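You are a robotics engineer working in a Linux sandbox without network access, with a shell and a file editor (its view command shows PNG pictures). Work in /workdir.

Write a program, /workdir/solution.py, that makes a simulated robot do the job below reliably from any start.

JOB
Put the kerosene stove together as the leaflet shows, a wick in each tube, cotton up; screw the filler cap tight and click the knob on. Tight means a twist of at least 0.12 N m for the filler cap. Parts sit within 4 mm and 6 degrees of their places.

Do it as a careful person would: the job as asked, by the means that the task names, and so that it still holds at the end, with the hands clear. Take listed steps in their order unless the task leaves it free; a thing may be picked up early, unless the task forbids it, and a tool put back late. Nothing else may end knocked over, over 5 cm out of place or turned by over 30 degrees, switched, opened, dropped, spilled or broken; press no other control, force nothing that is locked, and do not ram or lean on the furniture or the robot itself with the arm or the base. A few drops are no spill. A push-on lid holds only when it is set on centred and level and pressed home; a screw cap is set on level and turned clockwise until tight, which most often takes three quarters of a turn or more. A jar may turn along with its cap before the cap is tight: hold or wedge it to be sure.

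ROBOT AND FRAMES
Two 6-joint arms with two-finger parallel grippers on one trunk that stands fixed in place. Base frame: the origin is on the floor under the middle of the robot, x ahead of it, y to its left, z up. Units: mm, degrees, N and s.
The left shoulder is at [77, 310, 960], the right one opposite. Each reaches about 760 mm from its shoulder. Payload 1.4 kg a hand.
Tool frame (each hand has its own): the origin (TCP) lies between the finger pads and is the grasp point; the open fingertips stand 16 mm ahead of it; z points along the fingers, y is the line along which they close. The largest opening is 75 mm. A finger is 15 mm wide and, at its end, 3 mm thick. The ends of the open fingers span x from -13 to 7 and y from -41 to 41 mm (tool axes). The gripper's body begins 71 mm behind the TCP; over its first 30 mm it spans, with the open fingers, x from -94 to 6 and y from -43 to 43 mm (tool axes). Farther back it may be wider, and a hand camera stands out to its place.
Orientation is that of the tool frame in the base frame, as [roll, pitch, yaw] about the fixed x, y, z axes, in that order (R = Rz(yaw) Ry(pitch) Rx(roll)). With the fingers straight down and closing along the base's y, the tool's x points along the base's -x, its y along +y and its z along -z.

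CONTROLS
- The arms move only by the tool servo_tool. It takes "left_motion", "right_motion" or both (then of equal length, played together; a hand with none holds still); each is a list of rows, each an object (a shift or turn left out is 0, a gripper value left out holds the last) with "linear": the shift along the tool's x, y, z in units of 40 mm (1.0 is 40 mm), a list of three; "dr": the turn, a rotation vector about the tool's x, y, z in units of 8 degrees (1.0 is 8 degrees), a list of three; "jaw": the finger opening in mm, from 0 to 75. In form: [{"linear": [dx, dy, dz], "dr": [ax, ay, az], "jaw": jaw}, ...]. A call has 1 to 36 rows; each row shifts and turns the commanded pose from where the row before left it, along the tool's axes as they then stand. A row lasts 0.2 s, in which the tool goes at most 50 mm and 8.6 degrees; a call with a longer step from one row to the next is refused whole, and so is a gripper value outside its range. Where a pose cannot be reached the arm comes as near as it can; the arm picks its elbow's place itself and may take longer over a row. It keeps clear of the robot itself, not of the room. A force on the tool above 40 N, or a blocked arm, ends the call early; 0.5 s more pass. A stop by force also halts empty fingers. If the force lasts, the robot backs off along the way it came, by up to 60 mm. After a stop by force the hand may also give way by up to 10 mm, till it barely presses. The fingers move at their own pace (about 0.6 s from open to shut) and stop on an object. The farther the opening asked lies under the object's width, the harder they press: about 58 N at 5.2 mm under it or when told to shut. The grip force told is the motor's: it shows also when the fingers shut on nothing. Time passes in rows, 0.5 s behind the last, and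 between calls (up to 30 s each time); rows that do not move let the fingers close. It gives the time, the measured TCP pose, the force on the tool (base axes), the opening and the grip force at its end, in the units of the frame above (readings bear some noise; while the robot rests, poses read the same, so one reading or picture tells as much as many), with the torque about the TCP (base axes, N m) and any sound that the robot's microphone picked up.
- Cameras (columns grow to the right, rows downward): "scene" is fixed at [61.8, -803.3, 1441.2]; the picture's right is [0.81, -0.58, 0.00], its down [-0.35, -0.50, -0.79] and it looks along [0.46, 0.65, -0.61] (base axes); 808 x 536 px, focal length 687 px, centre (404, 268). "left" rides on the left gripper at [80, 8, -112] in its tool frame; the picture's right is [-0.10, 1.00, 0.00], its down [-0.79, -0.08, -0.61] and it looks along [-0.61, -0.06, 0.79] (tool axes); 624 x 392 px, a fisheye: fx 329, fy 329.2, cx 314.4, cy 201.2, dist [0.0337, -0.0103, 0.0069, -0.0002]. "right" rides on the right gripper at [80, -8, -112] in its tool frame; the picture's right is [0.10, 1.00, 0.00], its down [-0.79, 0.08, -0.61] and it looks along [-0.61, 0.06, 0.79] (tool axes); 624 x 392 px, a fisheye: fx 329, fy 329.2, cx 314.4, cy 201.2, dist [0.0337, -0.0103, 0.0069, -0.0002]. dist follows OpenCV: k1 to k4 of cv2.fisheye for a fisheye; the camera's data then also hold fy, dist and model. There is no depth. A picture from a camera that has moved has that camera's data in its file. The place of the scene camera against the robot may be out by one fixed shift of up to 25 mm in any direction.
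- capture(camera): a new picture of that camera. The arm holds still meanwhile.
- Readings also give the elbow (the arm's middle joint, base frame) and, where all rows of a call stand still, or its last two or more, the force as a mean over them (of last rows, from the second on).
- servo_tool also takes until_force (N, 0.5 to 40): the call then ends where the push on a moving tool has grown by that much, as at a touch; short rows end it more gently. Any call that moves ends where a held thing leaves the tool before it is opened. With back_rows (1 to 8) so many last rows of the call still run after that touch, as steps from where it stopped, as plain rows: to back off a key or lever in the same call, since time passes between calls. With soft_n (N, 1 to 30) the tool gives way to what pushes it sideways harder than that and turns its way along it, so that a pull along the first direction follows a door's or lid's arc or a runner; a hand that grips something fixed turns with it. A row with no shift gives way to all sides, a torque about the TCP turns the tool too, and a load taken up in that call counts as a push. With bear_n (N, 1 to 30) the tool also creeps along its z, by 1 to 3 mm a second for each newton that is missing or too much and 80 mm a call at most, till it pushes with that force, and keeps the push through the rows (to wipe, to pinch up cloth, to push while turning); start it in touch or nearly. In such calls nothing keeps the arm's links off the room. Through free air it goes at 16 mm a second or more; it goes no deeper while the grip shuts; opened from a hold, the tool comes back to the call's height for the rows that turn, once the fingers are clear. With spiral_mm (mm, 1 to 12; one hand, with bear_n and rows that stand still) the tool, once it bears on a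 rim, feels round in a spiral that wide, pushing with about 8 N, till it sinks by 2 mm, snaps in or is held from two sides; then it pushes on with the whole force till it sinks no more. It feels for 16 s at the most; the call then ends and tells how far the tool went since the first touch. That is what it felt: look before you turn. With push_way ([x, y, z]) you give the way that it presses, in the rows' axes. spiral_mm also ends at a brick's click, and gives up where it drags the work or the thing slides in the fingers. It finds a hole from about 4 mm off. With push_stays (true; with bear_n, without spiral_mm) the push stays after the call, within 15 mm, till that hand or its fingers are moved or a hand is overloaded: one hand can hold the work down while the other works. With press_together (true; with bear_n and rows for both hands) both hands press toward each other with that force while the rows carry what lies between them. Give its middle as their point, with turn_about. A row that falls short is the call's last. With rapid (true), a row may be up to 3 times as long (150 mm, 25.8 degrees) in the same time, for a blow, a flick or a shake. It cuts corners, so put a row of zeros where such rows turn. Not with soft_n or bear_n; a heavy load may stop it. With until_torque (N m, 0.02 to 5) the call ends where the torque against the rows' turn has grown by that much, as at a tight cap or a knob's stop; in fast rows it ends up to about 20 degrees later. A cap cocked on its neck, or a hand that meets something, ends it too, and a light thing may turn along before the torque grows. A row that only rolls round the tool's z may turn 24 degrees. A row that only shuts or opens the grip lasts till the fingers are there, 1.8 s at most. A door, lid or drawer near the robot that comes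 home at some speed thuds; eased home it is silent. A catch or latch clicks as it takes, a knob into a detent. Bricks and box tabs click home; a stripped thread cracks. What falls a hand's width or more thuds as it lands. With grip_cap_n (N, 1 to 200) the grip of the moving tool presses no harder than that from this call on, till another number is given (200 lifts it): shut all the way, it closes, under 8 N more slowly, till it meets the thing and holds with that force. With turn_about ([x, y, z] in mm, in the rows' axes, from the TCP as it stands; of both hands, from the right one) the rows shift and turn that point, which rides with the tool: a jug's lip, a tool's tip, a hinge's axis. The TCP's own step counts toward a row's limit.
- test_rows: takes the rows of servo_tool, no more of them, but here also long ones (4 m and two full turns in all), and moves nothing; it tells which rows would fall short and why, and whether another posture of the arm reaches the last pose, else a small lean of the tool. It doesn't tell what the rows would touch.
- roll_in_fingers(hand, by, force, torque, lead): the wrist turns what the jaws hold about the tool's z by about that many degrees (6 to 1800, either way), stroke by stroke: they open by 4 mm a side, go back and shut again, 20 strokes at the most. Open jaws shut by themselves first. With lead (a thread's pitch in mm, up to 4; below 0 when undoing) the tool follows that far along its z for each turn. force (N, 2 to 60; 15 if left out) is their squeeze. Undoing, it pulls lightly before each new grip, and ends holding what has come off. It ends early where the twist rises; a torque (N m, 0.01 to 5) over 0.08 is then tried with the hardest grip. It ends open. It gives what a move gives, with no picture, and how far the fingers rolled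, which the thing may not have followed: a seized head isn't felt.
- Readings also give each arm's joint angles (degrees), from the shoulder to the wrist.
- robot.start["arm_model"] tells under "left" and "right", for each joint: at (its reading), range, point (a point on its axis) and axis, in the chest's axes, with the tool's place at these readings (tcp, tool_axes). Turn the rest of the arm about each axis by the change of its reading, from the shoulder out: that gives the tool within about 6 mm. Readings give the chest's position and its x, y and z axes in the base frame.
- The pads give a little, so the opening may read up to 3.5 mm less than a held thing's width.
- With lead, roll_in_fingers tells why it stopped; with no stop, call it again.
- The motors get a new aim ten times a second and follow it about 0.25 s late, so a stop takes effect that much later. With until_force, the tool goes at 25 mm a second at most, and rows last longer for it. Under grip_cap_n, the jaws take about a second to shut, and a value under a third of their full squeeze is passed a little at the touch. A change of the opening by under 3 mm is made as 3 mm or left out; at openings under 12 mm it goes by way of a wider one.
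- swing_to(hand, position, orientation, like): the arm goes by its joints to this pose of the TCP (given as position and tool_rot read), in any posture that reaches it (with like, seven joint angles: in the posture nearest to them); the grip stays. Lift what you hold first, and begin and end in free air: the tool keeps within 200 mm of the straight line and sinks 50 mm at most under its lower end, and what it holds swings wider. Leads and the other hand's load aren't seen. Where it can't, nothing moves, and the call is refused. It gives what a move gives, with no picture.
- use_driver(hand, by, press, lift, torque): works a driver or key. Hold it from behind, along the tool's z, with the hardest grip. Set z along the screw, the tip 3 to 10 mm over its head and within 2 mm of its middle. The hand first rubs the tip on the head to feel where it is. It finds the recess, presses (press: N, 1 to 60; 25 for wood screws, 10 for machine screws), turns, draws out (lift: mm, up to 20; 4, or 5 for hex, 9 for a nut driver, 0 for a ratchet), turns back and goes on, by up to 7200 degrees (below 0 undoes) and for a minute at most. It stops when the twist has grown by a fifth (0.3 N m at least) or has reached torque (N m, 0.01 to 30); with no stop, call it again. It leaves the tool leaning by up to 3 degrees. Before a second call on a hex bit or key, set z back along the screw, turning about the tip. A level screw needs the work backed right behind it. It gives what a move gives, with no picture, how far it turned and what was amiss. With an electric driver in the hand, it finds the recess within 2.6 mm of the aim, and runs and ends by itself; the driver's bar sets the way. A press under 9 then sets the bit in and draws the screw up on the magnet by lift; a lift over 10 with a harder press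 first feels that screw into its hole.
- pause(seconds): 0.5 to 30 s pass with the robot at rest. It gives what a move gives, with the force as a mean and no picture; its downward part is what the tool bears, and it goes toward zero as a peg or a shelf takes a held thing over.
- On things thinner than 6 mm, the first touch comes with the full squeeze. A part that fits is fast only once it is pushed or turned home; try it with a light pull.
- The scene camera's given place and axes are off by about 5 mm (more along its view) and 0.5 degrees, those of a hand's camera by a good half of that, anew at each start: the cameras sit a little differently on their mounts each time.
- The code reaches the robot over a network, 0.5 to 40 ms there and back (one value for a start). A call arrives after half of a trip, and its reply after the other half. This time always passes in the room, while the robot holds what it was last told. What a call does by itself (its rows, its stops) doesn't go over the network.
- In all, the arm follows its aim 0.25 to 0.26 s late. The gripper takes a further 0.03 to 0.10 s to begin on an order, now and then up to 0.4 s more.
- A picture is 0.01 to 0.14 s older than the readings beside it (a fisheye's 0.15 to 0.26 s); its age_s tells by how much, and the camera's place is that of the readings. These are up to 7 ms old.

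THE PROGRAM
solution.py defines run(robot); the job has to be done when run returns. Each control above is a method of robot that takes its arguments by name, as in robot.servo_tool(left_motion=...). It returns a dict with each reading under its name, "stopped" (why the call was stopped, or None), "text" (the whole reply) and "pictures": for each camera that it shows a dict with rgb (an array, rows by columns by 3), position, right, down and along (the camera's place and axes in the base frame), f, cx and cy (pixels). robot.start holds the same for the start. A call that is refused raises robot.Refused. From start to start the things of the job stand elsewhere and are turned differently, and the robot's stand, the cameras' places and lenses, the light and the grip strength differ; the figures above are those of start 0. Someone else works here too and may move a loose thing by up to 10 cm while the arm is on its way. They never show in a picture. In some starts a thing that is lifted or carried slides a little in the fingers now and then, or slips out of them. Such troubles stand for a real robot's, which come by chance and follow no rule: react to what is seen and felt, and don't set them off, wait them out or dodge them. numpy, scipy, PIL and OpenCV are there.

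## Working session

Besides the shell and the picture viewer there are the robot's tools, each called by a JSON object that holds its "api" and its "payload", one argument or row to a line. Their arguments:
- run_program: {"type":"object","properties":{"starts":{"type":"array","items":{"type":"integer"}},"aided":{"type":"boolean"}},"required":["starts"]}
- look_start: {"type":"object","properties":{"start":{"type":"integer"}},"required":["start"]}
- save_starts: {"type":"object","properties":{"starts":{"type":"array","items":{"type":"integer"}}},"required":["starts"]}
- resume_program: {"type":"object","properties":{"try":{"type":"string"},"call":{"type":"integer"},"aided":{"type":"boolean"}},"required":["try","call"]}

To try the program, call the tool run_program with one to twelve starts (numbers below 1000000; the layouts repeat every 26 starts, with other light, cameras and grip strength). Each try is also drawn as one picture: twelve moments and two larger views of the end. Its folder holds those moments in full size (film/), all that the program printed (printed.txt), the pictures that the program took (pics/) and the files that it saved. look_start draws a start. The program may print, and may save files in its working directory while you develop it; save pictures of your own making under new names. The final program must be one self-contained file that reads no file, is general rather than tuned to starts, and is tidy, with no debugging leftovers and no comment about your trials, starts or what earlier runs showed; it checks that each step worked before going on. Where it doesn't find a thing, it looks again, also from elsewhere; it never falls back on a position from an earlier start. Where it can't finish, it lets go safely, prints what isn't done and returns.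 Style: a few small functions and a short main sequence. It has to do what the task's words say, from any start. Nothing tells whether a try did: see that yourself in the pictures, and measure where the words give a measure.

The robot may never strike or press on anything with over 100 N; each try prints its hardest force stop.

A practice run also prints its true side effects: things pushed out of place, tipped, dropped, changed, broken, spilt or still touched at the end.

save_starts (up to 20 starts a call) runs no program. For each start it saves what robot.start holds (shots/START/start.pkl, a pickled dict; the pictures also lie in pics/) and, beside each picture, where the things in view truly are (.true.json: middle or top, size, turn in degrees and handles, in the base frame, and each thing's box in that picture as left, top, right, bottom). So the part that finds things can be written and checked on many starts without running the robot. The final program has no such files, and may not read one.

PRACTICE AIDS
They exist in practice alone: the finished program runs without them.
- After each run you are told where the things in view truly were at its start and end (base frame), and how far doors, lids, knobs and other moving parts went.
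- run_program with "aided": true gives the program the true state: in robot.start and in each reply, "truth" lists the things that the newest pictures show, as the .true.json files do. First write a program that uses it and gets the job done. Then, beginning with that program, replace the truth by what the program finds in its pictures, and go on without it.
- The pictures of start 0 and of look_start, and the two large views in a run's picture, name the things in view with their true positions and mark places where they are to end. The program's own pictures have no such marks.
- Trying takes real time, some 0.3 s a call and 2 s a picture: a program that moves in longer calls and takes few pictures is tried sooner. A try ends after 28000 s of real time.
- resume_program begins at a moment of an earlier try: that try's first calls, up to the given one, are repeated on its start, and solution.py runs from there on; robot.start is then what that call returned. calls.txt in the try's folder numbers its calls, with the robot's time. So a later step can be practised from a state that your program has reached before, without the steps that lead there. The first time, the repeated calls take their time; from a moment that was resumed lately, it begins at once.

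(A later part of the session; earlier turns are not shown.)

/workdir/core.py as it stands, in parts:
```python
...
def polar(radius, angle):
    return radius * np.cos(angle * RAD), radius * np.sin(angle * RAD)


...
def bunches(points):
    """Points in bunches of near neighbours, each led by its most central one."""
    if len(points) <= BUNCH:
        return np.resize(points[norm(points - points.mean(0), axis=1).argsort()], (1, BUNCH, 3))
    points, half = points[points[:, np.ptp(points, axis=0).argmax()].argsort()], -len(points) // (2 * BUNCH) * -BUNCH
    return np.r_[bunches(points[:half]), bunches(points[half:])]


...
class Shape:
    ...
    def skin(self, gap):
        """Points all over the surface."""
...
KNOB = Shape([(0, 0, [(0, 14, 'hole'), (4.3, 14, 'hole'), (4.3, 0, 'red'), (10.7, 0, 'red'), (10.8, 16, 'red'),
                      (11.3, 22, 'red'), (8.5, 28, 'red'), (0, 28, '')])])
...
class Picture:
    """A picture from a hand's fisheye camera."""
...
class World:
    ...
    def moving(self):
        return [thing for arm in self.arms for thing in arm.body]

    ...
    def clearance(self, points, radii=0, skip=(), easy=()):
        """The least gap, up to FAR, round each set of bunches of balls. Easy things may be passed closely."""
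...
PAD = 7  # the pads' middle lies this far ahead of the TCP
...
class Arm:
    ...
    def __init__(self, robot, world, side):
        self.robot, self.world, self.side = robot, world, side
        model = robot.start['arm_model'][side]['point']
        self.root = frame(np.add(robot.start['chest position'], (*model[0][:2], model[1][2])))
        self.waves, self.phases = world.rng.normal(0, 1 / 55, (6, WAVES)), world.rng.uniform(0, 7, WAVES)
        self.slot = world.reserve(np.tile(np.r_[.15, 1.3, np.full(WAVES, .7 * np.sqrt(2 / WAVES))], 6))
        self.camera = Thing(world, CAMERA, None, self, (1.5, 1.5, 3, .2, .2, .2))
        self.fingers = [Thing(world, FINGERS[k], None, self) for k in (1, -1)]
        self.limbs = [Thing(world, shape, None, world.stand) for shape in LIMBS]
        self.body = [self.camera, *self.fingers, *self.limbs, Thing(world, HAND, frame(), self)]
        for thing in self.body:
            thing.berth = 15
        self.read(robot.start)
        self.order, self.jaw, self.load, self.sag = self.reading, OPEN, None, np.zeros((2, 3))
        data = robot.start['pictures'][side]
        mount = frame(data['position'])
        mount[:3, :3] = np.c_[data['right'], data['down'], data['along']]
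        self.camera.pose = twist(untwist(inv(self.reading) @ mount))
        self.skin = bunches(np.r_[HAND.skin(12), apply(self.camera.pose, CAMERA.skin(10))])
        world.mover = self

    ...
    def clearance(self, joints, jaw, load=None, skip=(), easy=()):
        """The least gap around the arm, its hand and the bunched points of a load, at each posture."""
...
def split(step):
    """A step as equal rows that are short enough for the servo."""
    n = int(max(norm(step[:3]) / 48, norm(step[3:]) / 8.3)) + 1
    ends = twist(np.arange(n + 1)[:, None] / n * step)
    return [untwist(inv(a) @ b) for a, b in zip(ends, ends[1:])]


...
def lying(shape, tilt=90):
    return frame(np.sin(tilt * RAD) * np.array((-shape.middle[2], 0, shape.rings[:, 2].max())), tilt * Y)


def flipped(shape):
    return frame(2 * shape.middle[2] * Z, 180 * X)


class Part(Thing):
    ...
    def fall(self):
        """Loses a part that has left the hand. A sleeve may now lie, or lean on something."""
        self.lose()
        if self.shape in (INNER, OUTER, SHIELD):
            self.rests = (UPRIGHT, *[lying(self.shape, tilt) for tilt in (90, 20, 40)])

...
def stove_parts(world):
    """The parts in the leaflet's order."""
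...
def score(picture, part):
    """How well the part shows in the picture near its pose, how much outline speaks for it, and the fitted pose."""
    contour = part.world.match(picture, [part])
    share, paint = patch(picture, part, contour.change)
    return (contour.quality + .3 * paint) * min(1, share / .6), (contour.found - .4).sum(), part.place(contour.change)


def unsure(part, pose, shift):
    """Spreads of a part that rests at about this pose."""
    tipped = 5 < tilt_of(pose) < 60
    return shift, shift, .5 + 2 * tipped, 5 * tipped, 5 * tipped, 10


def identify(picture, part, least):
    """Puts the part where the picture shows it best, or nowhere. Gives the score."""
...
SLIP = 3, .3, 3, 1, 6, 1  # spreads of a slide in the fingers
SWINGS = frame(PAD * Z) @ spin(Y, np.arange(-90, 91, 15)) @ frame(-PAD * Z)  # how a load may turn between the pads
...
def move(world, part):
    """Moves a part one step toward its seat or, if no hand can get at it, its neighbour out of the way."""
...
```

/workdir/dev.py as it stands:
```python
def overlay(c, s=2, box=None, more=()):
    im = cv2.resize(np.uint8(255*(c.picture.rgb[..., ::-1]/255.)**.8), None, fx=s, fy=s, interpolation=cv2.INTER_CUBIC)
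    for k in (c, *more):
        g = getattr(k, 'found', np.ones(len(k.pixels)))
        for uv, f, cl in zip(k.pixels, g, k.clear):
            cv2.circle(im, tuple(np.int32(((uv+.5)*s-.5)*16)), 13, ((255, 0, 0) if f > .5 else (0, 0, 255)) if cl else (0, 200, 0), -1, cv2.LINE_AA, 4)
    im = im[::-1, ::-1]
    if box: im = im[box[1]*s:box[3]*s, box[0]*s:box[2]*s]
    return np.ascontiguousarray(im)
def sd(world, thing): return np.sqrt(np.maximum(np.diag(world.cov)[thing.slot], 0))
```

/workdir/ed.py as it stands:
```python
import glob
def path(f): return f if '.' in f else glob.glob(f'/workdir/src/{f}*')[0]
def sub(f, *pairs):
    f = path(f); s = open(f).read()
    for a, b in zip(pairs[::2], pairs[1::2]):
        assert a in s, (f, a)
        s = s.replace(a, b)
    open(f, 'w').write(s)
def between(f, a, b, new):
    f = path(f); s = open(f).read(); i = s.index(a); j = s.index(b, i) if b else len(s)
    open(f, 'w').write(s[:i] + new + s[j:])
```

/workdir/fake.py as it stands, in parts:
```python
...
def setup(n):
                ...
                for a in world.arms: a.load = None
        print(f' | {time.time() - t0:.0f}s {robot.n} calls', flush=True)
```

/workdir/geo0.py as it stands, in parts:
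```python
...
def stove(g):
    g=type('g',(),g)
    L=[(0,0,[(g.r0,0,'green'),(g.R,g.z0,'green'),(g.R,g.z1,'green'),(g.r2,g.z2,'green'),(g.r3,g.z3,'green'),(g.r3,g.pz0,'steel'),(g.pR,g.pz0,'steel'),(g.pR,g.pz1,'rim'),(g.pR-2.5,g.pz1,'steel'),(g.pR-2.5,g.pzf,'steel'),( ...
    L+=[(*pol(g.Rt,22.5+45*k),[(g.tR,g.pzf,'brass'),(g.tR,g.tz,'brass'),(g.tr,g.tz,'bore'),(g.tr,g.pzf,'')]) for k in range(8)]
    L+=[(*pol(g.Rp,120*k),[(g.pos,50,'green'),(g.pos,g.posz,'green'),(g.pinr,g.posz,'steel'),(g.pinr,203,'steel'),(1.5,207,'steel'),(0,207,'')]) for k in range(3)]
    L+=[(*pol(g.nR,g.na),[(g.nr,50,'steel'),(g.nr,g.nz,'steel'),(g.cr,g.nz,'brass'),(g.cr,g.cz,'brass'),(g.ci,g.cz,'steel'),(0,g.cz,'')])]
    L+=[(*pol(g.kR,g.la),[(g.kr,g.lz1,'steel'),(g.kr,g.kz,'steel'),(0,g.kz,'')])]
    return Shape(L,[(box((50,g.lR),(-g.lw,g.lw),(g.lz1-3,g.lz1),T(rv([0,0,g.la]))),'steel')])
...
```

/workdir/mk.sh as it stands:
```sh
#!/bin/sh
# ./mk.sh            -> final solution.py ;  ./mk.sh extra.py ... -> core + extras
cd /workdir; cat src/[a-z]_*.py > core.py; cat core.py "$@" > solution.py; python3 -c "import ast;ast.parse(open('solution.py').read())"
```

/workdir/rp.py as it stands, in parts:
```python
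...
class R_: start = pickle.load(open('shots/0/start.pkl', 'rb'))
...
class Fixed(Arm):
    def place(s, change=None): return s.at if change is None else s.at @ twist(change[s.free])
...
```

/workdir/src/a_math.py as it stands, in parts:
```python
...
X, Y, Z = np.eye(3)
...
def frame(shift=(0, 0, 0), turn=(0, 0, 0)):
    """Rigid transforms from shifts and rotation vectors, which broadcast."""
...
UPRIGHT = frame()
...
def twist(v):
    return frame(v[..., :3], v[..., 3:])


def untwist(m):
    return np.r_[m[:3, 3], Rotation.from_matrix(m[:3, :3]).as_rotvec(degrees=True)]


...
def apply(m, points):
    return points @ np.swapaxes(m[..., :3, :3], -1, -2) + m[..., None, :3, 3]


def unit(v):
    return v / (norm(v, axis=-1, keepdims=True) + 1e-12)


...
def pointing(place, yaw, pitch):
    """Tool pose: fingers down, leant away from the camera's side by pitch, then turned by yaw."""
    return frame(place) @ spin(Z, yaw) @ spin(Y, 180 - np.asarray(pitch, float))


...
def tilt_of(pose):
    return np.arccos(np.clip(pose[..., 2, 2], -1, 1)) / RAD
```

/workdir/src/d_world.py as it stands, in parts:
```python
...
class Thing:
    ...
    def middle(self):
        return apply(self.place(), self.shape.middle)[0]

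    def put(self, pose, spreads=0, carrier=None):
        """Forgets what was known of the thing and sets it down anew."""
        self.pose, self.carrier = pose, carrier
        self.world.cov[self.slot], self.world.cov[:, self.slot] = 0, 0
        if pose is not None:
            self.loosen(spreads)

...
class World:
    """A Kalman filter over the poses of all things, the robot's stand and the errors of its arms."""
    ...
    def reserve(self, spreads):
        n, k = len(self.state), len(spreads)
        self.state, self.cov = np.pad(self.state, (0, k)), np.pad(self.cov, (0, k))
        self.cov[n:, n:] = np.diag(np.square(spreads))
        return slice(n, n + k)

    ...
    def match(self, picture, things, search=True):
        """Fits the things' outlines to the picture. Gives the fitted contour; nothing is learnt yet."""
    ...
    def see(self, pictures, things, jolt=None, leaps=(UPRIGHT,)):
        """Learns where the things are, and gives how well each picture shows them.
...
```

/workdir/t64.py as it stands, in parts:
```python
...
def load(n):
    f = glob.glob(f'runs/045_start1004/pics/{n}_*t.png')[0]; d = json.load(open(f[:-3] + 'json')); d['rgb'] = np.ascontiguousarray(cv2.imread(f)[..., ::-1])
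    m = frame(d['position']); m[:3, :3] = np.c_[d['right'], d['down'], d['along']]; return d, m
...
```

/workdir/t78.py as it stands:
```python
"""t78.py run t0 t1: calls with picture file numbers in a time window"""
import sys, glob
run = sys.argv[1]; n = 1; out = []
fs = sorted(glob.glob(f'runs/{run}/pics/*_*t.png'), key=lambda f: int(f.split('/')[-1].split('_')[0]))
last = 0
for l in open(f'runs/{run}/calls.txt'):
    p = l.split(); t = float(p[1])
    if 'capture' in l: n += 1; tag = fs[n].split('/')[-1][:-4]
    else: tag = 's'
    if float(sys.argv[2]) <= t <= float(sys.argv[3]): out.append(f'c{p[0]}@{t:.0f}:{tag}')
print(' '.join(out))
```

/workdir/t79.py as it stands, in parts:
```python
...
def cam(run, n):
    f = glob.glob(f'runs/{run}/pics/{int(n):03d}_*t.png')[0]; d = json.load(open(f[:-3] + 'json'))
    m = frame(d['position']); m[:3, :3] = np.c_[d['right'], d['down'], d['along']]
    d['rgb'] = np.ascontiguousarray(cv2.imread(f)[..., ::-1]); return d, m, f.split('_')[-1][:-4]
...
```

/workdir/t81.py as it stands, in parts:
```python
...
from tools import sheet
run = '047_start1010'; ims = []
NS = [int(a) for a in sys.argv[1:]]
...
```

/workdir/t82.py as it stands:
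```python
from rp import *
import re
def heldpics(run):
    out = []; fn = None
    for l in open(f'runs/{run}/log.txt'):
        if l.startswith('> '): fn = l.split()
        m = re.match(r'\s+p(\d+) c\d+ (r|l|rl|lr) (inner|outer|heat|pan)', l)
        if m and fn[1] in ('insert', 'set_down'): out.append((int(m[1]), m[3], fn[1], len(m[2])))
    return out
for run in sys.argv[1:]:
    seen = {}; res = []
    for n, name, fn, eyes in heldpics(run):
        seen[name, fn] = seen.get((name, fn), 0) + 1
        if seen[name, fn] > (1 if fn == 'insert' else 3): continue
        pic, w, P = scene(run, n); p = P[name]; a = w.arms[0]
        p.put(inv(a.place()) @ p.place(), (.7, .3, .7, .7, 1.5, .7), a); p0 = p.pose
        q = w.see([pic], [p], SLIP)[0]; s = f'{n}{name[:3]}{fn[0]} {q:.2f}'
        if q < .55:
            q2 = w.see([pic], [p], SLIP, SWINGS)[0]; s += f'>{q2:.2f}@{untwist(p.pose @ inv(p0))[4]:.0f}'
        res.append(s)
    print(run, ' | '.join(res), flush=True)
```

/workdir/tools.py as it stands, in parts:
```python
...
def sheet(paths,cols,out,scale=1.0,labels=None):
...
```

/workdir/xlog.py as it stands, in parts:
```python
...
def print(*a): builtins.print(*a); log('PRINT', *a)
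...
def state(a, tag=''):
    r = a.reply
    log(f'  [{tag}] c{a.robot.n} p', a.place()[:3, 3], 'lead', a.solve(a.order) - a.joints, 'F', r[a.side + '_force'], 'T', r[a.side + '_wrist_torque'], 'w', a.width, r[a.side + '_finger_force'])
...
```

```bash
cd /workdir && cat > e2.py <<'EOF'
from ed import sub
sub('d_world', '''            outcomes.append((worth, contours, (self.state, self.cov, [thing.pose for thing in self.things])))
''', '''            if leap is UPRIGHT or worth > .38:
                outcomes.append((worth, contours, (self.state, self.cov, [thing.pose for thing in self.things])))
''')
EOF
python3 e2.py; ./mk.sh; cat > rq.py <<'EOF'
"""offline scenes from clean runs: scene2(run, file number, stove axis, jaw)"""
from rp import *
def raw2(run, n):
    f = glob.glob(f'runs/{run}/pics/{int(n):03d}_*t.png')[0]; d = json.load(open(f[:-3] + 'json'))
    m = frame(d['position']); m[:3, :3] = np.c_[d['right'], d['down'], d['along']]
    d['rgb'] = np.ascontiguousarray(cv2.imread(f)[..., ::-1]); return d, m, f.split('_')[-1][:-4]
def scene2(run, n, S, jaw=75, placed=0):
    d, m, side = raw2(run, n)
    w = World(); w.stand.put(frame((-450, 0, -752))); a = Fixed(R_, w, side); a.at = frame(-np.r_[S, 752.]) @ m @ inv(a.camera.pose); a.free = w.reserve((0,) * 6); w.arms = [a]
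    [l.put(None) for l in a.limbs]; w.stand.pose = None
    a.width = jaw; a.fingers[0].pose, a.fingers[1].pose = frame(np.outer((.5, -.5), a.width * Y))
    w.stove.put(frame()); c, k, ws, *rest = stove_parts(w); parts = [c, k, *ws, *rest]
    for p in parts[:placed]: p.put(p.seat, 0, p.base)
    pic = Picture(d, a.camera); w.see([pic], a.fingers)
    for _ in range(2):
        w.cov[a.free, a.free] += np.diag(np.square((6, 6, 6, 1.5, 1.5, 1.5))) / (1 + 3 * _)
        q = w.see([pic], w.landmarks)[0]; a.at = a.at @ twist(w.state[a.free]); w.state[a.free] = 0
    w.cov[a.free] *= .3; w.cov[:, a.free] *= .3
    return pic, w, {p.name.split()[0] if p not in ws else p.name: p for p in parts}, q
EOF
cat > t83.py <<'EOF'
from rq import *
for n in (702, 707, 714, 740, 758, 766, 788):
    pic, w, P, q0 = scene2('047_start1010', n, (585, -80), 58, 10); p = P['inner']; a = w.arms[0]
    p0 = inv(pointing((0, 0, 76), 0, 45) @ frame(-10 * Z)); p.put(p0, (.7, .3, .7, .7, 1.5, .7), a); t = time.time()
    q = w.see([pic], [p], SLIP)[0]; s = f'{n} stove {q0:.2f} {q:.2f}@{untwist(p.pose @ inv(p0))[4]:.0f}'
    q2 = w.see([pic], [p], SLIP, SWINGS)[0]; print(s, f'> {q2:.2f}@{untwist(p.pose @ inv(p0))[4]:.0f} {time.time() - t:.1f}s pad at', apply(inv(p.pose), PAD * Z[None]))
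for n in (186, 209, 224, 232, 247, 255, 271, 287):
    pic, w, P, q0 = scene2('047_start1012', n, (485, -80), 37.5, 1); p = P['knob']; out = []
    up = frame((246 - 485, 6, -12))
    for pose in (up, up @ flipped(KNOB)):
        p.put(pose, unsure(p, pose, 3)); v, pr, _ = score(pic, p); out.append(f'{v:.2f}/{pr:.1f}')
    print(n, f'stove {q0:.2f} upright {out[0]} flipped(true) {out[1]}', f'sight {np.degrees(np.arccos(unit(pic.camera.place()[:3, 3] - p.middle())[2])):.0f}')
EOF
OMP_NUM_THREADS=1 python3 t83.py
```

```text
702 stove 0.64 0.48@-0 > 0.50@-0 2.0s pad at [[-0.58  0.01 74.76]]
707 stove 0.57 0.32@-2 > 0.32@-2 2.1s pad at [[-1.64 -0.04 78.23]]
714 stove 0.67 0.30@1 > 0.30@1 2.1s pad at [[-1.45  0.13 78.42]]
740 stove 0.71 0.36@2 > 0.34@2 2.2s pad at [[-2.14  0.16 78.52]]
758 stove 0.71 0.30@3 > 0.31@3 2.0s pad at [[-2.35  0.18 78.41]]
766 stove 0.50 0.05@-0 > 0.05@-0 2.3s pad at [[-2.12  0.   78.12]]
788 stove 0.51 0.06@-0 > 0.07@-0 2.5s pad at [[-2.12  0.   78.12]]
186 stove 0.63 upright -0.16/-13.8 flipped(true) -0.01/-8.7 sight 5
209 stove 0.61 upright -0.12/-11.3 flipped(true) 0.02/-6.4 sight 6
224 stove 0.65 upright -0.17/-14.4 flipped(true) -0.15/-18.0 sight 5
232 stove 0.60 upright 0.88/20.9 flipped(true) 0.99/32.3 sight 53
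247 stove 0.63 upright -0.18/-14.9 flipped(true) -0.18/-19.5 sight 4
255 stove 0.63 upright 0.97/22.5 flipped(true) 1.03/27.0 sight 20
271 stove 0.61 upright 0.92/21.7 flipped(true) 0.96/31.8 sight 31
287 stove 0.66 upright 0.90/21.0 flipped(true) 0.96/27.9 sight 23
```

```bash
cd /workdir && cat > t84.py <<'EOF'
from rq import *
run = '047_start1009'; ims = []
for n in sys.argv[2:]:
    pic, w, P, q0 = scene2(run, n, (485, -130), 75, 13); p = P['heat']; P['pan'].put(frame((5, 329, 0), 30 * Z))
    p.put(frame((20, -150, 150))); p.fall(); t = time.time()
    v = identify(pic, p, .3)
    print(n, f'stove {q0:.2f} value {v:.2f} {time.time() - t:.0f}s', *([] if p.pose is None else [p.middle() + (485, -130, 752), f'tilt {tilt_of(p.pose):.0f}', p.pose[:3, 2]]), flush=True)
    cs = [w.match(pic, [p])] if p.pose is not None else [w.match(pic, w.landmarks)]
    ims.append(overlay(cs[0], 1, None, []))
sheet(ims, 3, sys.argv[1], .8, labels=sys.argv[2:])
EOF
python3 t78.py 047_start1009 3300 3420 | tr ' ' '\n' | grep _ | sed 's/c[0-9]*@//' | tr '\n' ' '; echo; OMP_NUM_THREADS=1 python3 t84.py v/a.png 721 723 726 728 732 734 736 738 740 752 754 756
```

```text
3301:1239_right 3305:1241_right 3311:1243_right 3315:1245_right 3322:1247_right 3334:1250_left 3340:1252_left 3350:1255_right 3361:1258_left 3366:1260_left 3377:1263_right 3382:1265_right 3387:1267_right 3392:1269_right 3397:1272_right 3403:1274_right 3414:1277_left 
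721 stove 0.57 value 0.86 7s [ 497.99 -296.58  838.95] tilt 28 [ 0.03 -0.48  0.88]
723 stove 0.67 value 0.78 8s [ 498.23 -299.62  837.9 ] tilt 27 [ 0.05 -0.46  0.89]
726 stove 0.72 value 0.00 1s
728 stove 0.63 value 0.83 13s [ 496.81 -292.65  835.94] tilt 28 [ 0.05 -0.47  0.88]
732 stove 0.79 value 0.00 7s
734 stove 0.62 value 0.85 14s [ 501.75 -296.15  836.47] tilt 27 [ 0.05 -0.45  0.89]
736 stove 0.75 value 0.57 9s [ 512.61 -299.65  828.45] tilt 27 [ 0.07 -0.45  0.89]
738 stove 0.54 value 0.57 9s [ 483.71 -301.83  821.07] tilt 90 [-0.34 -0.94  0.  ]
740 stove 0.69 value 0.54 10s [ 496.13 -298.25  838.89] tilt 31 [ 0.08 -0.51  0.86]
752 stove 0.83 value 0.00 4s
754 stove 0.61 value 0.83 16s [ 502.38 -298.62  838.34] tilt 28 [ 0.06 -0.47  0.88]
756 stove 0.76 value 0.63 11s [ 513.13 -299.69  830.47] tilt 28 [ 0.07 -0.46  0.88]
```

```bash
cd /workdir && cat > t85.py <<'EOF'
from rq import *
ims = []
for n in (707, 758, 788):
    pic, w, P, q0 = scene2('047_start1010', n, (585, -80), 58, 10); p = P['inner']; a = w.arms[0]
    p0 = inv(pointing((0, 0, 76), 0, 45) @ frame(-10 * Z)); cs = []
    for S in SWINGS:
        p.put(S @ p0, SLIP, a); c = w.match(pic, [p]); cs.append(c)
    print(n, ' '.join(f'{k * 15 - 90}:{c.quality:.2f}/{c.surprise:.0f}' for k, c in enumerate(cs)))
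    for k in np.argsort([-c.quality for c in cs])[:3]: ims.append(overlay(cs[k], 1, None, []))
sheet(ims, 3, 'v/a.png', .8)
EOF
OMP_NUM_THREADS=1 python3 t85.py
```

```text
707 -90:0.39/6 -75:0.44/10 -60:0.22/14 -45:0.70/22 -30:0.70/27 -15:0.37/32 0:0.31/1 15:0.44/2 30:0.18/1 45:0.42/1 60:0.31/8 75:0.21/3 90:0.19/9
758 -90:0.38/15 -75:0.42/16 -60:0.36/16 -45:0.35/16 -30:0.28/29 -15:0.25/3 0:0.20/30 15:0.37/8 30:0.28/0 45:0.29/1 60:0.27/3 75:0.19/10 90:0.25/2
788 -90:0.16/2 -75:0.09/7 -60:0.10/2 -45:0.17/36 -30:0.13/3 -15:0.13/10 0:0.09/1 15:0.09/7 30:0.06/21 45:0.05/23 60:0.11/7 75:0.06/4 90:0.13/6
```

View /workdir/v/a.png

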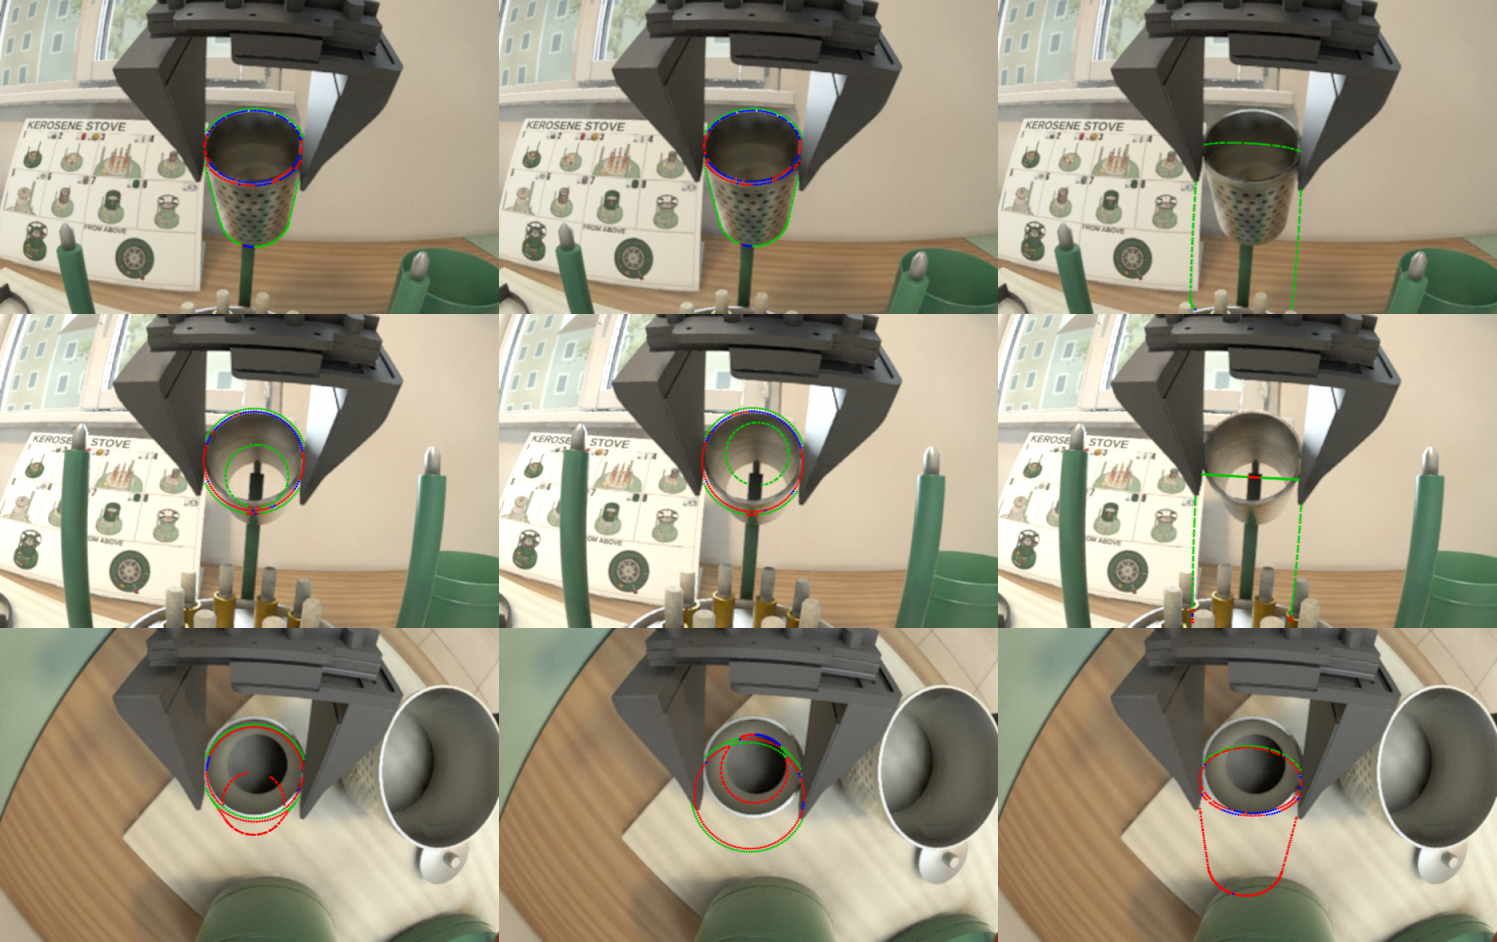

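```bash
cd /workdir && cat > e3.py <<'EOF'
from ed import sub
sub('h_move', '''    if max(world.see(pictures, [part], SLIP)) < .45 and part.weight >= 1:
        world.see(pictures, [part], SLIP, SWINGS)
''', '''    if max(world.see(pictures, [part], SLIP)) < .55 and part.weight >= 1:
        world.see(pictures, [part], (8, .3, 8, 1, 8, 1), SWINGS)
''')
EOF
python3 e3.py; ./mk.sh; sed -i 's/SLIP, SWINGS/(8, .3, 8, 1, 8, 1), SWINGS/' t82.py t83.py; sed -i '/^for n in (186/,$d' t83.py
(OMP_NUM_THREADS=1 python3 t82.py $(cd runs; ls -d 044_start{293,295,310,312,326,328,337} 039_*) > f1.txt 2>&1 &); OMP_NUM_THREADS=1 python3 t83.py;  OMP_NUM_THREADS=1 python3 t82.py $(cd runs; ls -d 041_* 040_*) > f2.txt 2>&1; sleep 3; cat f1.txt f2.txt | tr '|' '\n' | grep '>' | sed 's/^ //' | tr '\n' '|'
```

```text
702 stove 0.64 0.48@-0 > 0.50@-0 1.6s pad at [[-0.58  0.01 74.76]]
707 stove 0.57 0.32@-2 > 0.70@-42 1.4s pad at [[-16.21  -0.05  84.15]]
714 stove 0.67 0.30@1 > 0.73@-48 2.0s pad at [[-17.92   0.09  86.17]]
740 stove 0.71 0.36@2 > 0.72@-61 2.2s pad at [[-17.45   0.04  88.31]]
758 stove 0.71 0.30@3 > 0.31@3 2.3s pad at [[-2.35  0.18 78.41]]
766 stove 0.50 0.05@-0 > 0.60@-74 2.5s pad at [[-17.46   0.33  88.27]]
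788 stove 0.51 0.06@-0 > 0.66@-74 2.7s pad at [[-18.04   0.34  88.97]]
039_start230 185inns 0.45>0.45@-0 |186inns 0.48>0.48@0 |187inns 0.47>0.47@0 |039_start233 162inns 0.47>0.46@2 |163inns 0.47>0.47@-1 |164inns 0.48>0.48@-1 |199inns 0.44>0.45@-0 |295outi 0.54>0.55@0 |039_start248 20outs 0.46>0.46@2 |21outs 0.41>0.40@1 |22outs 0.43>0.43@1 |044_start310 184inns 0.37>0.34@-1 |185inns 0.40>0.40@-1 |044_start326 31outs 0.53>0.53@-0 |32outs 0.50>0.51@-0 |33outs 0.51>0.52@-0 |044_start337 175inns 0.14>0.14@-0 |176inns 0.15>0.15@0 |177inns 0.14>0.14@0 |237outs 0.34>0.35@-1 |238outs 0.40>0.40@-0 |239outs 0.39>0.38@-0 |281pani 0.51>0.51@-0|040_start274 38outs 0.42>0.42@1 |39outs 0.41>0.40@0 |278pani 0.51>0.50@0|040_start284 183inns 0.37>0.42@1 |184inns 0.35>0.42@0 |040_start285 167inns 0.40>0.40@0 |168inns 0.37>0.38@0 |173inns 0.08>0.08@0 |041_start295 481inns 0.45>0.44@-7 |482inns 0.46>0.46@-1 |041_start308 180inns 0.46>0.45@0 |181inns 0.49>0.49@0 |182inns 0.49>0.49@0 |041_start310 235inns 0.41>0.41@-1 |236inns 0.39>0.39@-0 |237inns 0.39>0.38@-0 |
```

```bash
cd /workdir && OMP_NUM_THREADS=1 python3 t84.py v/a.png 1239 1241 1243 1245 1247 1255 1263 1265 1267
```

```text
1239 stove 0.76 value 0.50 5s [ 382.47 -283.29  821.37] tilt 90 [0.85 0.52 0.  ]
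1241 stove 0.64 value 0.81 11s [ 374.87 -289.84  821.08] tilt 90 [0.84 0.54 0.  ]
1243 stove 0.86 value 0.00 2s
1245 stove 0.76 value 0.64 7s [ 372.79 -290.12  821.44] tilt 90 [-0.84 -0.54  0.  ]
1247 stove 0.70 value 0.74 8s [ 373.49 -291.63  821.13] tilt 90 [0.84 0.54 0.  ]
1255 stove 0.64 value 0.90 16s [ 372.95 -290.23  821.77] tilt 90 [0.84 0.54 0.  ]
1263 stove 0.68 value 0.86 9s [ 373.69 -290.58  821.  ] tilt 90 [0.84 0.54 0.  ]
1265 stove 0.81 value 0.53 11s [ 375.25 -288.68  821.55] tilt 90 [-0.84 -0.54  0.  ]
1267 stove 0.75 value 1.02 9s [ 372.24 -290.13  821.32] tilt 90 [0.84 0.54 0.  ]
```

```bash
cd /workdir && cat > t86.py <<'EOF'
import sys, time
from fake import *
import core
rng = np.random.default_rng(int(sys.argv[1]))
for case in sys.argv[2:]:
    n, key, tilt = case.split(','); tilt = float(tilt)
    t0 = time.time(); robot, world, parts = setup(n)
    part = [p for p in parts if key in p.name][0]
    for p in parts[:parts.index(part)]: p.put(p.seat, 0, p.base)
    part.fall()
    while True:
        spot = np.r_[rng.uniform(-160, 70), rng.uniform(-370, -150), 0]; yaw = rng.uniform(0, 360)
        if tilt < 60:
            a = rng.uniform(-120, -50); spot = np.r_[polar(115 + part.shape.rings[:, 2].max() - 12, a), 0]; yaw = a
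        pose = frame(spot, yaw * Z) @ lying(part.shape, tilt)
        gap = world.clearance(apply(pose[None, None], bunches(part.shape.skin(8))), 0, [part, world.board, world.table, *world.moving()])[0]
        if gap > (0 if tilt > 60 else -15): break
    part.put(pose, 1); print(case, 'S', -world.stand.pose[:2, 3], 'at', spot[:2], f'yaw {yaw % 180:.0f} gap {gap:.0f}', end=':')
    try:
        for _ in range(5):
            if part.carrier is not part.base: core.move(world, part)
    except Trouble as e: print(f' ##{e}', end='')
    print(f' | {time.time() - t0:.0f}s', flush=True)
EOF
(OMP_NUM_THREADS=1 timeout 500 python3 t86.py 1 21,heat,28 21,heat,90 0,heat,90 3,heat,90 8,heat,90 14,heat,90 22,heat,28 > f1.txt 2>&1 &) ; OMP_NUM_THREADS=1 timeout 500 python3 t86.py 2 21,outer,28 21,outer,90 0,outer,90 3,outer,90 8,outer,90 14,heat,40 22,heat,90 > f2.txt 2>&1; sleep 5; cat f1.txt f2.txt
```

```text
21,heat,28 S [ 485. -130.] at [ 102.1 -138.5] yaw 126 gap -4: heat:r(3,35)(40,50) | 2s
21,heat,90 S [ 485. -130.] at [ -88.3 -276.9] yaw 118 gap 50: heat:r(118,-50)(50,40) | 2s
0,heat,90 S [ 585. -130.] at [ -65.9 -249.1] yaw 10 gap 50: none ##no grip for the heat shield | 1s
3,heat,90 S [535. -30.] at [  13.3 -251.6] yaw 119 gap 50: heat:r(119,-40)(50,50)[9s] | 11s
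8,heat,90 S [485. -30.] at [  21.3 -303.3] yaw 163 gap 50: none ##no grip for the heat shield | 3s
14,heat,90 S [435. -80.] at [-129.2 -281.3] yaw 73 gap 50: heat:r(-107,-50)(50,40) | 4s
22,heat,28 S [585. -80.] at [  11.9 -171.7] yaw 94 gap -4: heat:r(-29,30)(50,45) | 3s
```

```bash
cd /workdir && ls && cat mk.sh && cat t86.py && wc -l src/* solution.py
```

```text
a.txt
a1.txt
a2.txt
arm0.py
ba.py
baf.py
base.py
core.py
dev.py
e1.py
e2.py
e3.py
ed.py
err8.pkl
exp1.py
exp2.py
exp3.py
f1.txt
f2.txt
fake.py
fin.sh
geo.json
geo0.py
hand.py
hyp0.pkl
hyp1.pkl
lg.sh
log.txt
lying.pkl
mk.sh
off.py
pics
pv.py
pw.py
pw2.py
replay.py
rp.py
rq.py
runs
see0.py
shapefit.py
shots
sm.sh
solution.py
src
src_030
src_036
src_039
src_040
src_044
src_045
src_047
src_ok025
src_old1
start0
t1.py
t10.py
t11.py
t12.py
t13.py
t14.py
t15.py
t16.py
t17.py
t18.py
t19.py
t2.py
t20.py
t21.py
t22.py
t23.py
t24.py
t25.py
t26.py
t27.py
t28.py
t29.py
t3.py
t30.py
t31.py
t32.py
t33.py
t34.py
t35.py
t36.py
t37.py
t38.py
t39.py
t4.py
t40.py
t41.py
t42.py
t43.py
t44.py
t45.py
t46.py
t47.py
t48.py
t49.py
t5.py
t50.py
t51.py
t52.py
t53.py
t54.py
t55.py
t56.py
t57.py
t6.py
t60.py
t61.py
t62.py
t63.py
t64.py
t65.py
t66.py
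t67.py
t68.py
t69.py
t7.py
t70.py
t71.py
t72.py
t73.py
t74.py
t75.py
t76.py
t77.py
t78.py
t79.py
t8.py
t80.py
t81.py
t82.py
t83.py
t84.py
t85.py
t86.py
t9.py
tools.py
v
x1.py
x10.py
x11.py
x12.py
x2.py
x3.py
x4.py
x5.py
x6.py
x7.py
x8.py
x9.py
xcommon.py
xlax.py
xlog.py
xrun.py
xsend.py
zo.py
#!/bin/sh
# ./mk.sh            -> final solution.py ;  ./mk.sh extra.py ... -> core + extras
cd /workdir; cat src/[a-z]_*.py > core.py; cat core.py "$@" > solution.py; python3 -c "import ast;ast.parse(open('solution.py').read())"
import sys, time
from fake import *
import core
rng = np.random.default_rng(int(sys.argv[1]))
for case in sys.argv[2:]:
    n, key, tilt = case.split(','); tilt = float(tilt)
    t0 = time.time(); robot, world, parts = setup(n)
    part = [p for p in parts if key in p.name][0]
    for p in parts[:parts.index(part)]: p.put(p.seat, 0, p.base)
    part.fall()
    while True:
        spot = np.r_[rng.uniform(-160, 70), rng.uniform(-370, -150), 0]; yaw = rng.uniform(0, 360)
        if tilt < 60:
            a = rng.uniform(-120, -50); spot = np.r_[polar(115 + part.shape.rings[:, 2].max() - 12, a), 0]; yaw = a
        pose = frame(spot, yaw * Z) @ lying(part.shape, tilt)
        gap = world.clearance(apply(pose[None, None], bunches(part.shape.skin(8))), 0, [part, world.board, world.table, *world.moving()])[0]
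        if gap > (0 if tilt > 60 else -15): break
    part.put(pose, 1); print(case, 'S', -world.stand.pose[:2, 3], 'at', spot[:2], f'yaw {yaw % 180:.0f} gap {gap:.0f}', end=':')
    try:
        for _ in range(5):
            if part.carrier is not part.base: core.move(world, part)
    except Trouble as e: print(f' ##{e}', end='')
    print(f' | {time.time() - t0:.0f}s', flush=True)
    97 src/a_math.py
   180 src/b_shapes.py
   133 src/c_see.py
   142 src/d_world.py
   253 src/e_arm.py
   110 src/e_parts.py
   236 src/f_find.py
   134 src/g_plan.py
   218 src/h_move.py
   125 src/i_main.py
  1628 solution.py
  3256 total
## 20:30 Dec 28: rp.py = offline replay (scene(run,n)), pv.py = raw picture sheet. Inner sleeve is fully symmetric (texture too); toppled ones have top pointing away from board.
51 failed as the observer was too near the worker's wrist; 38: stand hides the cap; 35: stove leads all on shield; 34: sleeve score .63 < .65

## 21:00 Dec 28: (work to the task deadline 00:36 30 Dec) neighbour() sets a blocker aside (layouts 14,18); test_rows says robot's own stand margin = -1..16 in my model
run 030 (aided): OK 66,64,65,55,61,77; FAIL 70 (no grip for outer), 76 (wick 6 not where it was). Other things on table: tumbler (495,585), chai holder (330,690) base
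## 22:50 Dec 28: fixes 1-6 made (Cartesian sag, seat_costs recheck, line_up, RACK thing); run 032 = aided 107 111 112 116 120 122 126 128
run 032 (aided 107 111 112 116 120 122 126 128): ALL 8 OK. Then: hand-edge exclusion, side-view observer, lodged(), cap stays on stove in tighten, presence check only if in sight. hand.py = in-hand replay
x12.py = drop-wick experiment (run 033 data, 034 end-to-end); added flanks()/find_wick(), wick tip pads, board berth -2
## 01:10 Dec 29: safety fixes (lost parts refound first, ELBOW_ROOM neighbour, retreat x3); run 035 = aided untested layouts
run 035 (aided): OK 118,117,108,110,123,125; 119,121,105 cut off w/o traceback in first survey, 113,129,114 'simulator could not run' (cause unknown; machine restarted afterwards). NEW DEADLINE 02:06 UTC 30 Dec
```

```bash
cd /workdir && cat src/g_plan.py
```

```text
# ---------------------------------------------------------------- choosing postures

ELBOW_ROOM = 190  # a part that lies farther from another is not in the way of a hand that takes it


def strain(arm, tools, rise, jaw, skip=(), easy=(), least=2, way=Z):
    """How awkward it is to come from this way straight onto each of these tool poses; infinite if it can't be done."""
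    joints = arm.joints_for(np.array([raised(tools, h, way) for h in np.linspace(0, rise, 4 if rise else 1)]))
    slack = arm.slack(joints).min(0)
    gap = np.where(slack > min(3, least + 1), FAR, least)
    for stage in joints:
        for k in batches(np.flatnonzero(gap > least), 100):
            gap[k] = np.minimum(gap[k], arm.clearance(stage[k], np.broadcast_to(jaw, len(gap))[k], None, skip, easy))
    posture = (((joints[0] - (0, 20, 0, 45, 0, 0)) / 110) ** 2).sum(-1)
    return np.where(gap > least, 12 / np.maximum(slack, 1) + 12 / np.maximum(gap, 1) + posture, np.inf)


def vantage(arm, points, distance, slant, along=0 * Z, rise=0, floor=0, skip=()):
    """The cost and the tool pose of a clear view of the points: from about so far and so far off the vertical,
    and along a given line if it can be."""
    world, mount, rng = arm.world, arm.camera.pose, arm.world.rng
    yaw, lean, below, far = rng.uniform((-130, -15, 12, .9), (130, 60, 30, 1.45), (700, 4)).T
    sight = mount[:3, 3] + (far * distance)[:, None] * np.c_[-np.sin(below * RAD), 0 * below, np.cos(below * RAD)]
    tools = pointing(points.mean(0), yaw, lean) @ frame(-sight)
    cost = strain(arm, tools, rise, OPEN, skip, least=30) + ((lean + below - slant) / 20) ** 2 + 4 * far
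    cost -= 4 * abs(unit((tools @ mount)[:, :3, 3] - points.mean(0)) @ along)
    cost[tools[:, 2, 3] < floor] = np.inf
    own, best = world.view(arm.camera), np.argsort(cost)[:30]
    for k in best[np.isfinite(cost[best])]:
        eye = inv(tools[k] @ mount)
        view = {thing: pose if thing in arm.body else eye @ arm.camera.place() @ pose
                for thing, pose in own.items() if thing not in skip}
        seen = apply(eye, points)
        framed = abs(seen[:, :2]) < seen[:, 2:] * (1.1, .62)
        cost[k] += 8 * np.mean(~framed.all(1) | (cast(view, unit(seen))[0] < norm(seen, axis=1) - 3))
    k = best[cost[best].argmin()]
    return cost[k], tools[k]


def hidden(part, places):
    """Whether something other than the arms stands between the part and each of these places."""
    world, rays = part.world, places - part.middle()
    view = {thing: frame(-part.middle()) @ thing.place() for thing in world.found([part, *world.moving()])}
    return cast(view, unit(rays))[0] < norm(rays, axis=1)


def pick_costs(arm, part, tools, jaws):
    """Costs of taking a part with these tool poses: it may be hidden, glare from straight above, or share the jaws."""
    world, eyes = arm.world, (tools @ arm.camera.pose)[:, :3, 3]
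    between = apply(tools, np.multiply.outer(np.outer(jaws, np.linspace(-.5, .5, BUNCH)), Y) + 12 * Z)
    others = world.clearance(between[:, None], 0, [part, *set(world.things) - set(world.parts)])
    glare = unit(eyes - part.middle())[:, 2] > (.95 if part.shape is KNOB else 1)
    return 30 * hidden(part, eyes - 15 * Z) + 8 * glare + np.where(others < 2, np.inf, 0)


def grip_costs(arm, part, pose, seated=False):
    """The cost of each of a part's grips under each of its spins, were it at this pose."""
    world, tools = arm.world, pose @ part.spins[:, None] @ part.grips
    lean, roll = np.arctan2(-tools[..., 2, 0], -tools[..., 2, 2]) / RAD, tools[..., 2, 1] / RAD
    cost, ok = np.full(lean.shape, np.inf), (abs(lean) < 66) & (abs(roll) < 25)
    jaw = np.broadcast_to(np.minimum(OPEN, part.widths + (PLAY if seated else part.play)), ok.shape)
    ways = np.broadcast_to(part.access(pose @ part.spins[:, None]), (*ok.shape, 3))
    part.put(pose)
    cost[ok] = strain(arm, raised(tools[ok], part.drop * seated), part.stages[0] + 15 if seated else HOVER,
                      jaw[ok], arm.other().body, (part, world.board, world.table), way=ways[ok])
    ok = np.isfinite(cost)
    if not seated and ok.any():
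        cost[ok] += pick_costs(arm, part, tools[ok], jaw[ok])
    return cost + ((lean - 10) / 30) ** 2 + (roll / 10) ** 2 + part.dislike


def seat_costs(arm, part, seats):
    """How awkward it is to bring the part, as it now sits in the hand, to each of these poses on its base."""
    tools = raised(part.base.place() @ seats @ inv(part.pose), part.drop)
    return strain(arm, tools, part.stages[0] + 15 - part.drop, part.width + PLAY, arm.other().body, least=-1)


def way_stations(world, part, rest, blocked):
    """Poses, chosen by chance, in which the part could rest on free patches of the board, away from a blocked part."""
    spots, turns = world.rng.normal((-140, -150, 0), (65, 150, 0), (300, 3)), world.rng.uniform(0, 360, (300, 1)) * Z
    apart = not blocked or norm(spots - blocked.middle(), axis=1) > ELBOW_ROOM
    poses = (frame(spots, turns) @ rest)[(off_board(spots)[0] < -part.shape.radius) & apart]
    skip = [part, world.board, world.table, *world.moving()]
    gaps = world.clearance(apply(poses[:, None], bunches(part.shape.skin(8))), 0, skip)
    return [poses[k] for k in np.argsort(-gaps)[:5] if gaps[k] > 15]


def plan(world, part, blocked=None):
    """The next move of a part toward its seat: the arm, the part's poses at both ends, and whether it is the last.

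    Where no grip serves at both ends, or where the part only has to make room for a blocked one,
    the way leads over other resting poses on the board."""
    start = part.place()
    for part.play in (16, 8):
        poses, options = [start, part.base.place() @ part.seat], []
        for patience in range(22, 100, 7):
            options += [[grip_costs(arm, part, pose, k == 1) for arm in world.arms]
                        for k, pose in enumerate(poses) if k >= len(options)]
            costs = np.min(options, 2)
            moves = (costs[:, None] + costs).reshape(len(poses), len(poses), -1)
            moves[1, 0] += np.inf if blocked else 0
            total, before = dijkstra(moves.min(2) + 6, indices=1, return_predecessors=True)
            if total[0] < patience:
                to = before[0]
                k, g = np.unravel_index(moves[0, to].argmin(), costs.shape[1:])
                part.choose(g)
                return world.arms[k], *(poses[i] @ part.spins[options[i][k][:, g].argmin()] for i in (0, to)), to == 1
            for rest in part.rests[:2] if np.isfinite(costs[0]).any() else ():
                poses += way_stations(world, part, rest, blocked)
    part.put(start, 1)


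def neighbour(world, part):
    """The loose part that lies nearest to this one, if any is near enough to be in the way."""
    away = {other: norm(other.middle() - part.middle()) for other in world.parts
            if other is not part and {other, other.base} <= {*world.found()} and not other.lodged()}
    return min((other for other in away if away[other] < ELBOW_ROOM),
               key=lambda other: away[other] - other.shape.radius, default=None)


def plan_strokes(world, part):
    """The arm and the angle for the longest easy clockwise strokes round a part."""
    pose = part.place()
    costs = np.array([grip_costs(arm, part, pose) for arm in world.arms])
    arcs = np.maximum.accumulate([np.roll(costs, steps, 1) for steps in range(13)])[2:]
    arcs += 40 / np.arange(2, 13)[:, None, None, None]
    steps, k, first, g = np.unravel_index(arcs.argmin(), arcs.shape)
    part.put(inv(part.base.place()) @ pose @ part.spins[first], (.5, .5, 2, 1, 1, 0), part.base)
    if np.isinf(arcs.min()):
        raise Trouble(f'no room to turn the {part.name}')
    part.choose(g)
    return world.arms[k], 10 * (steps + 2)
```

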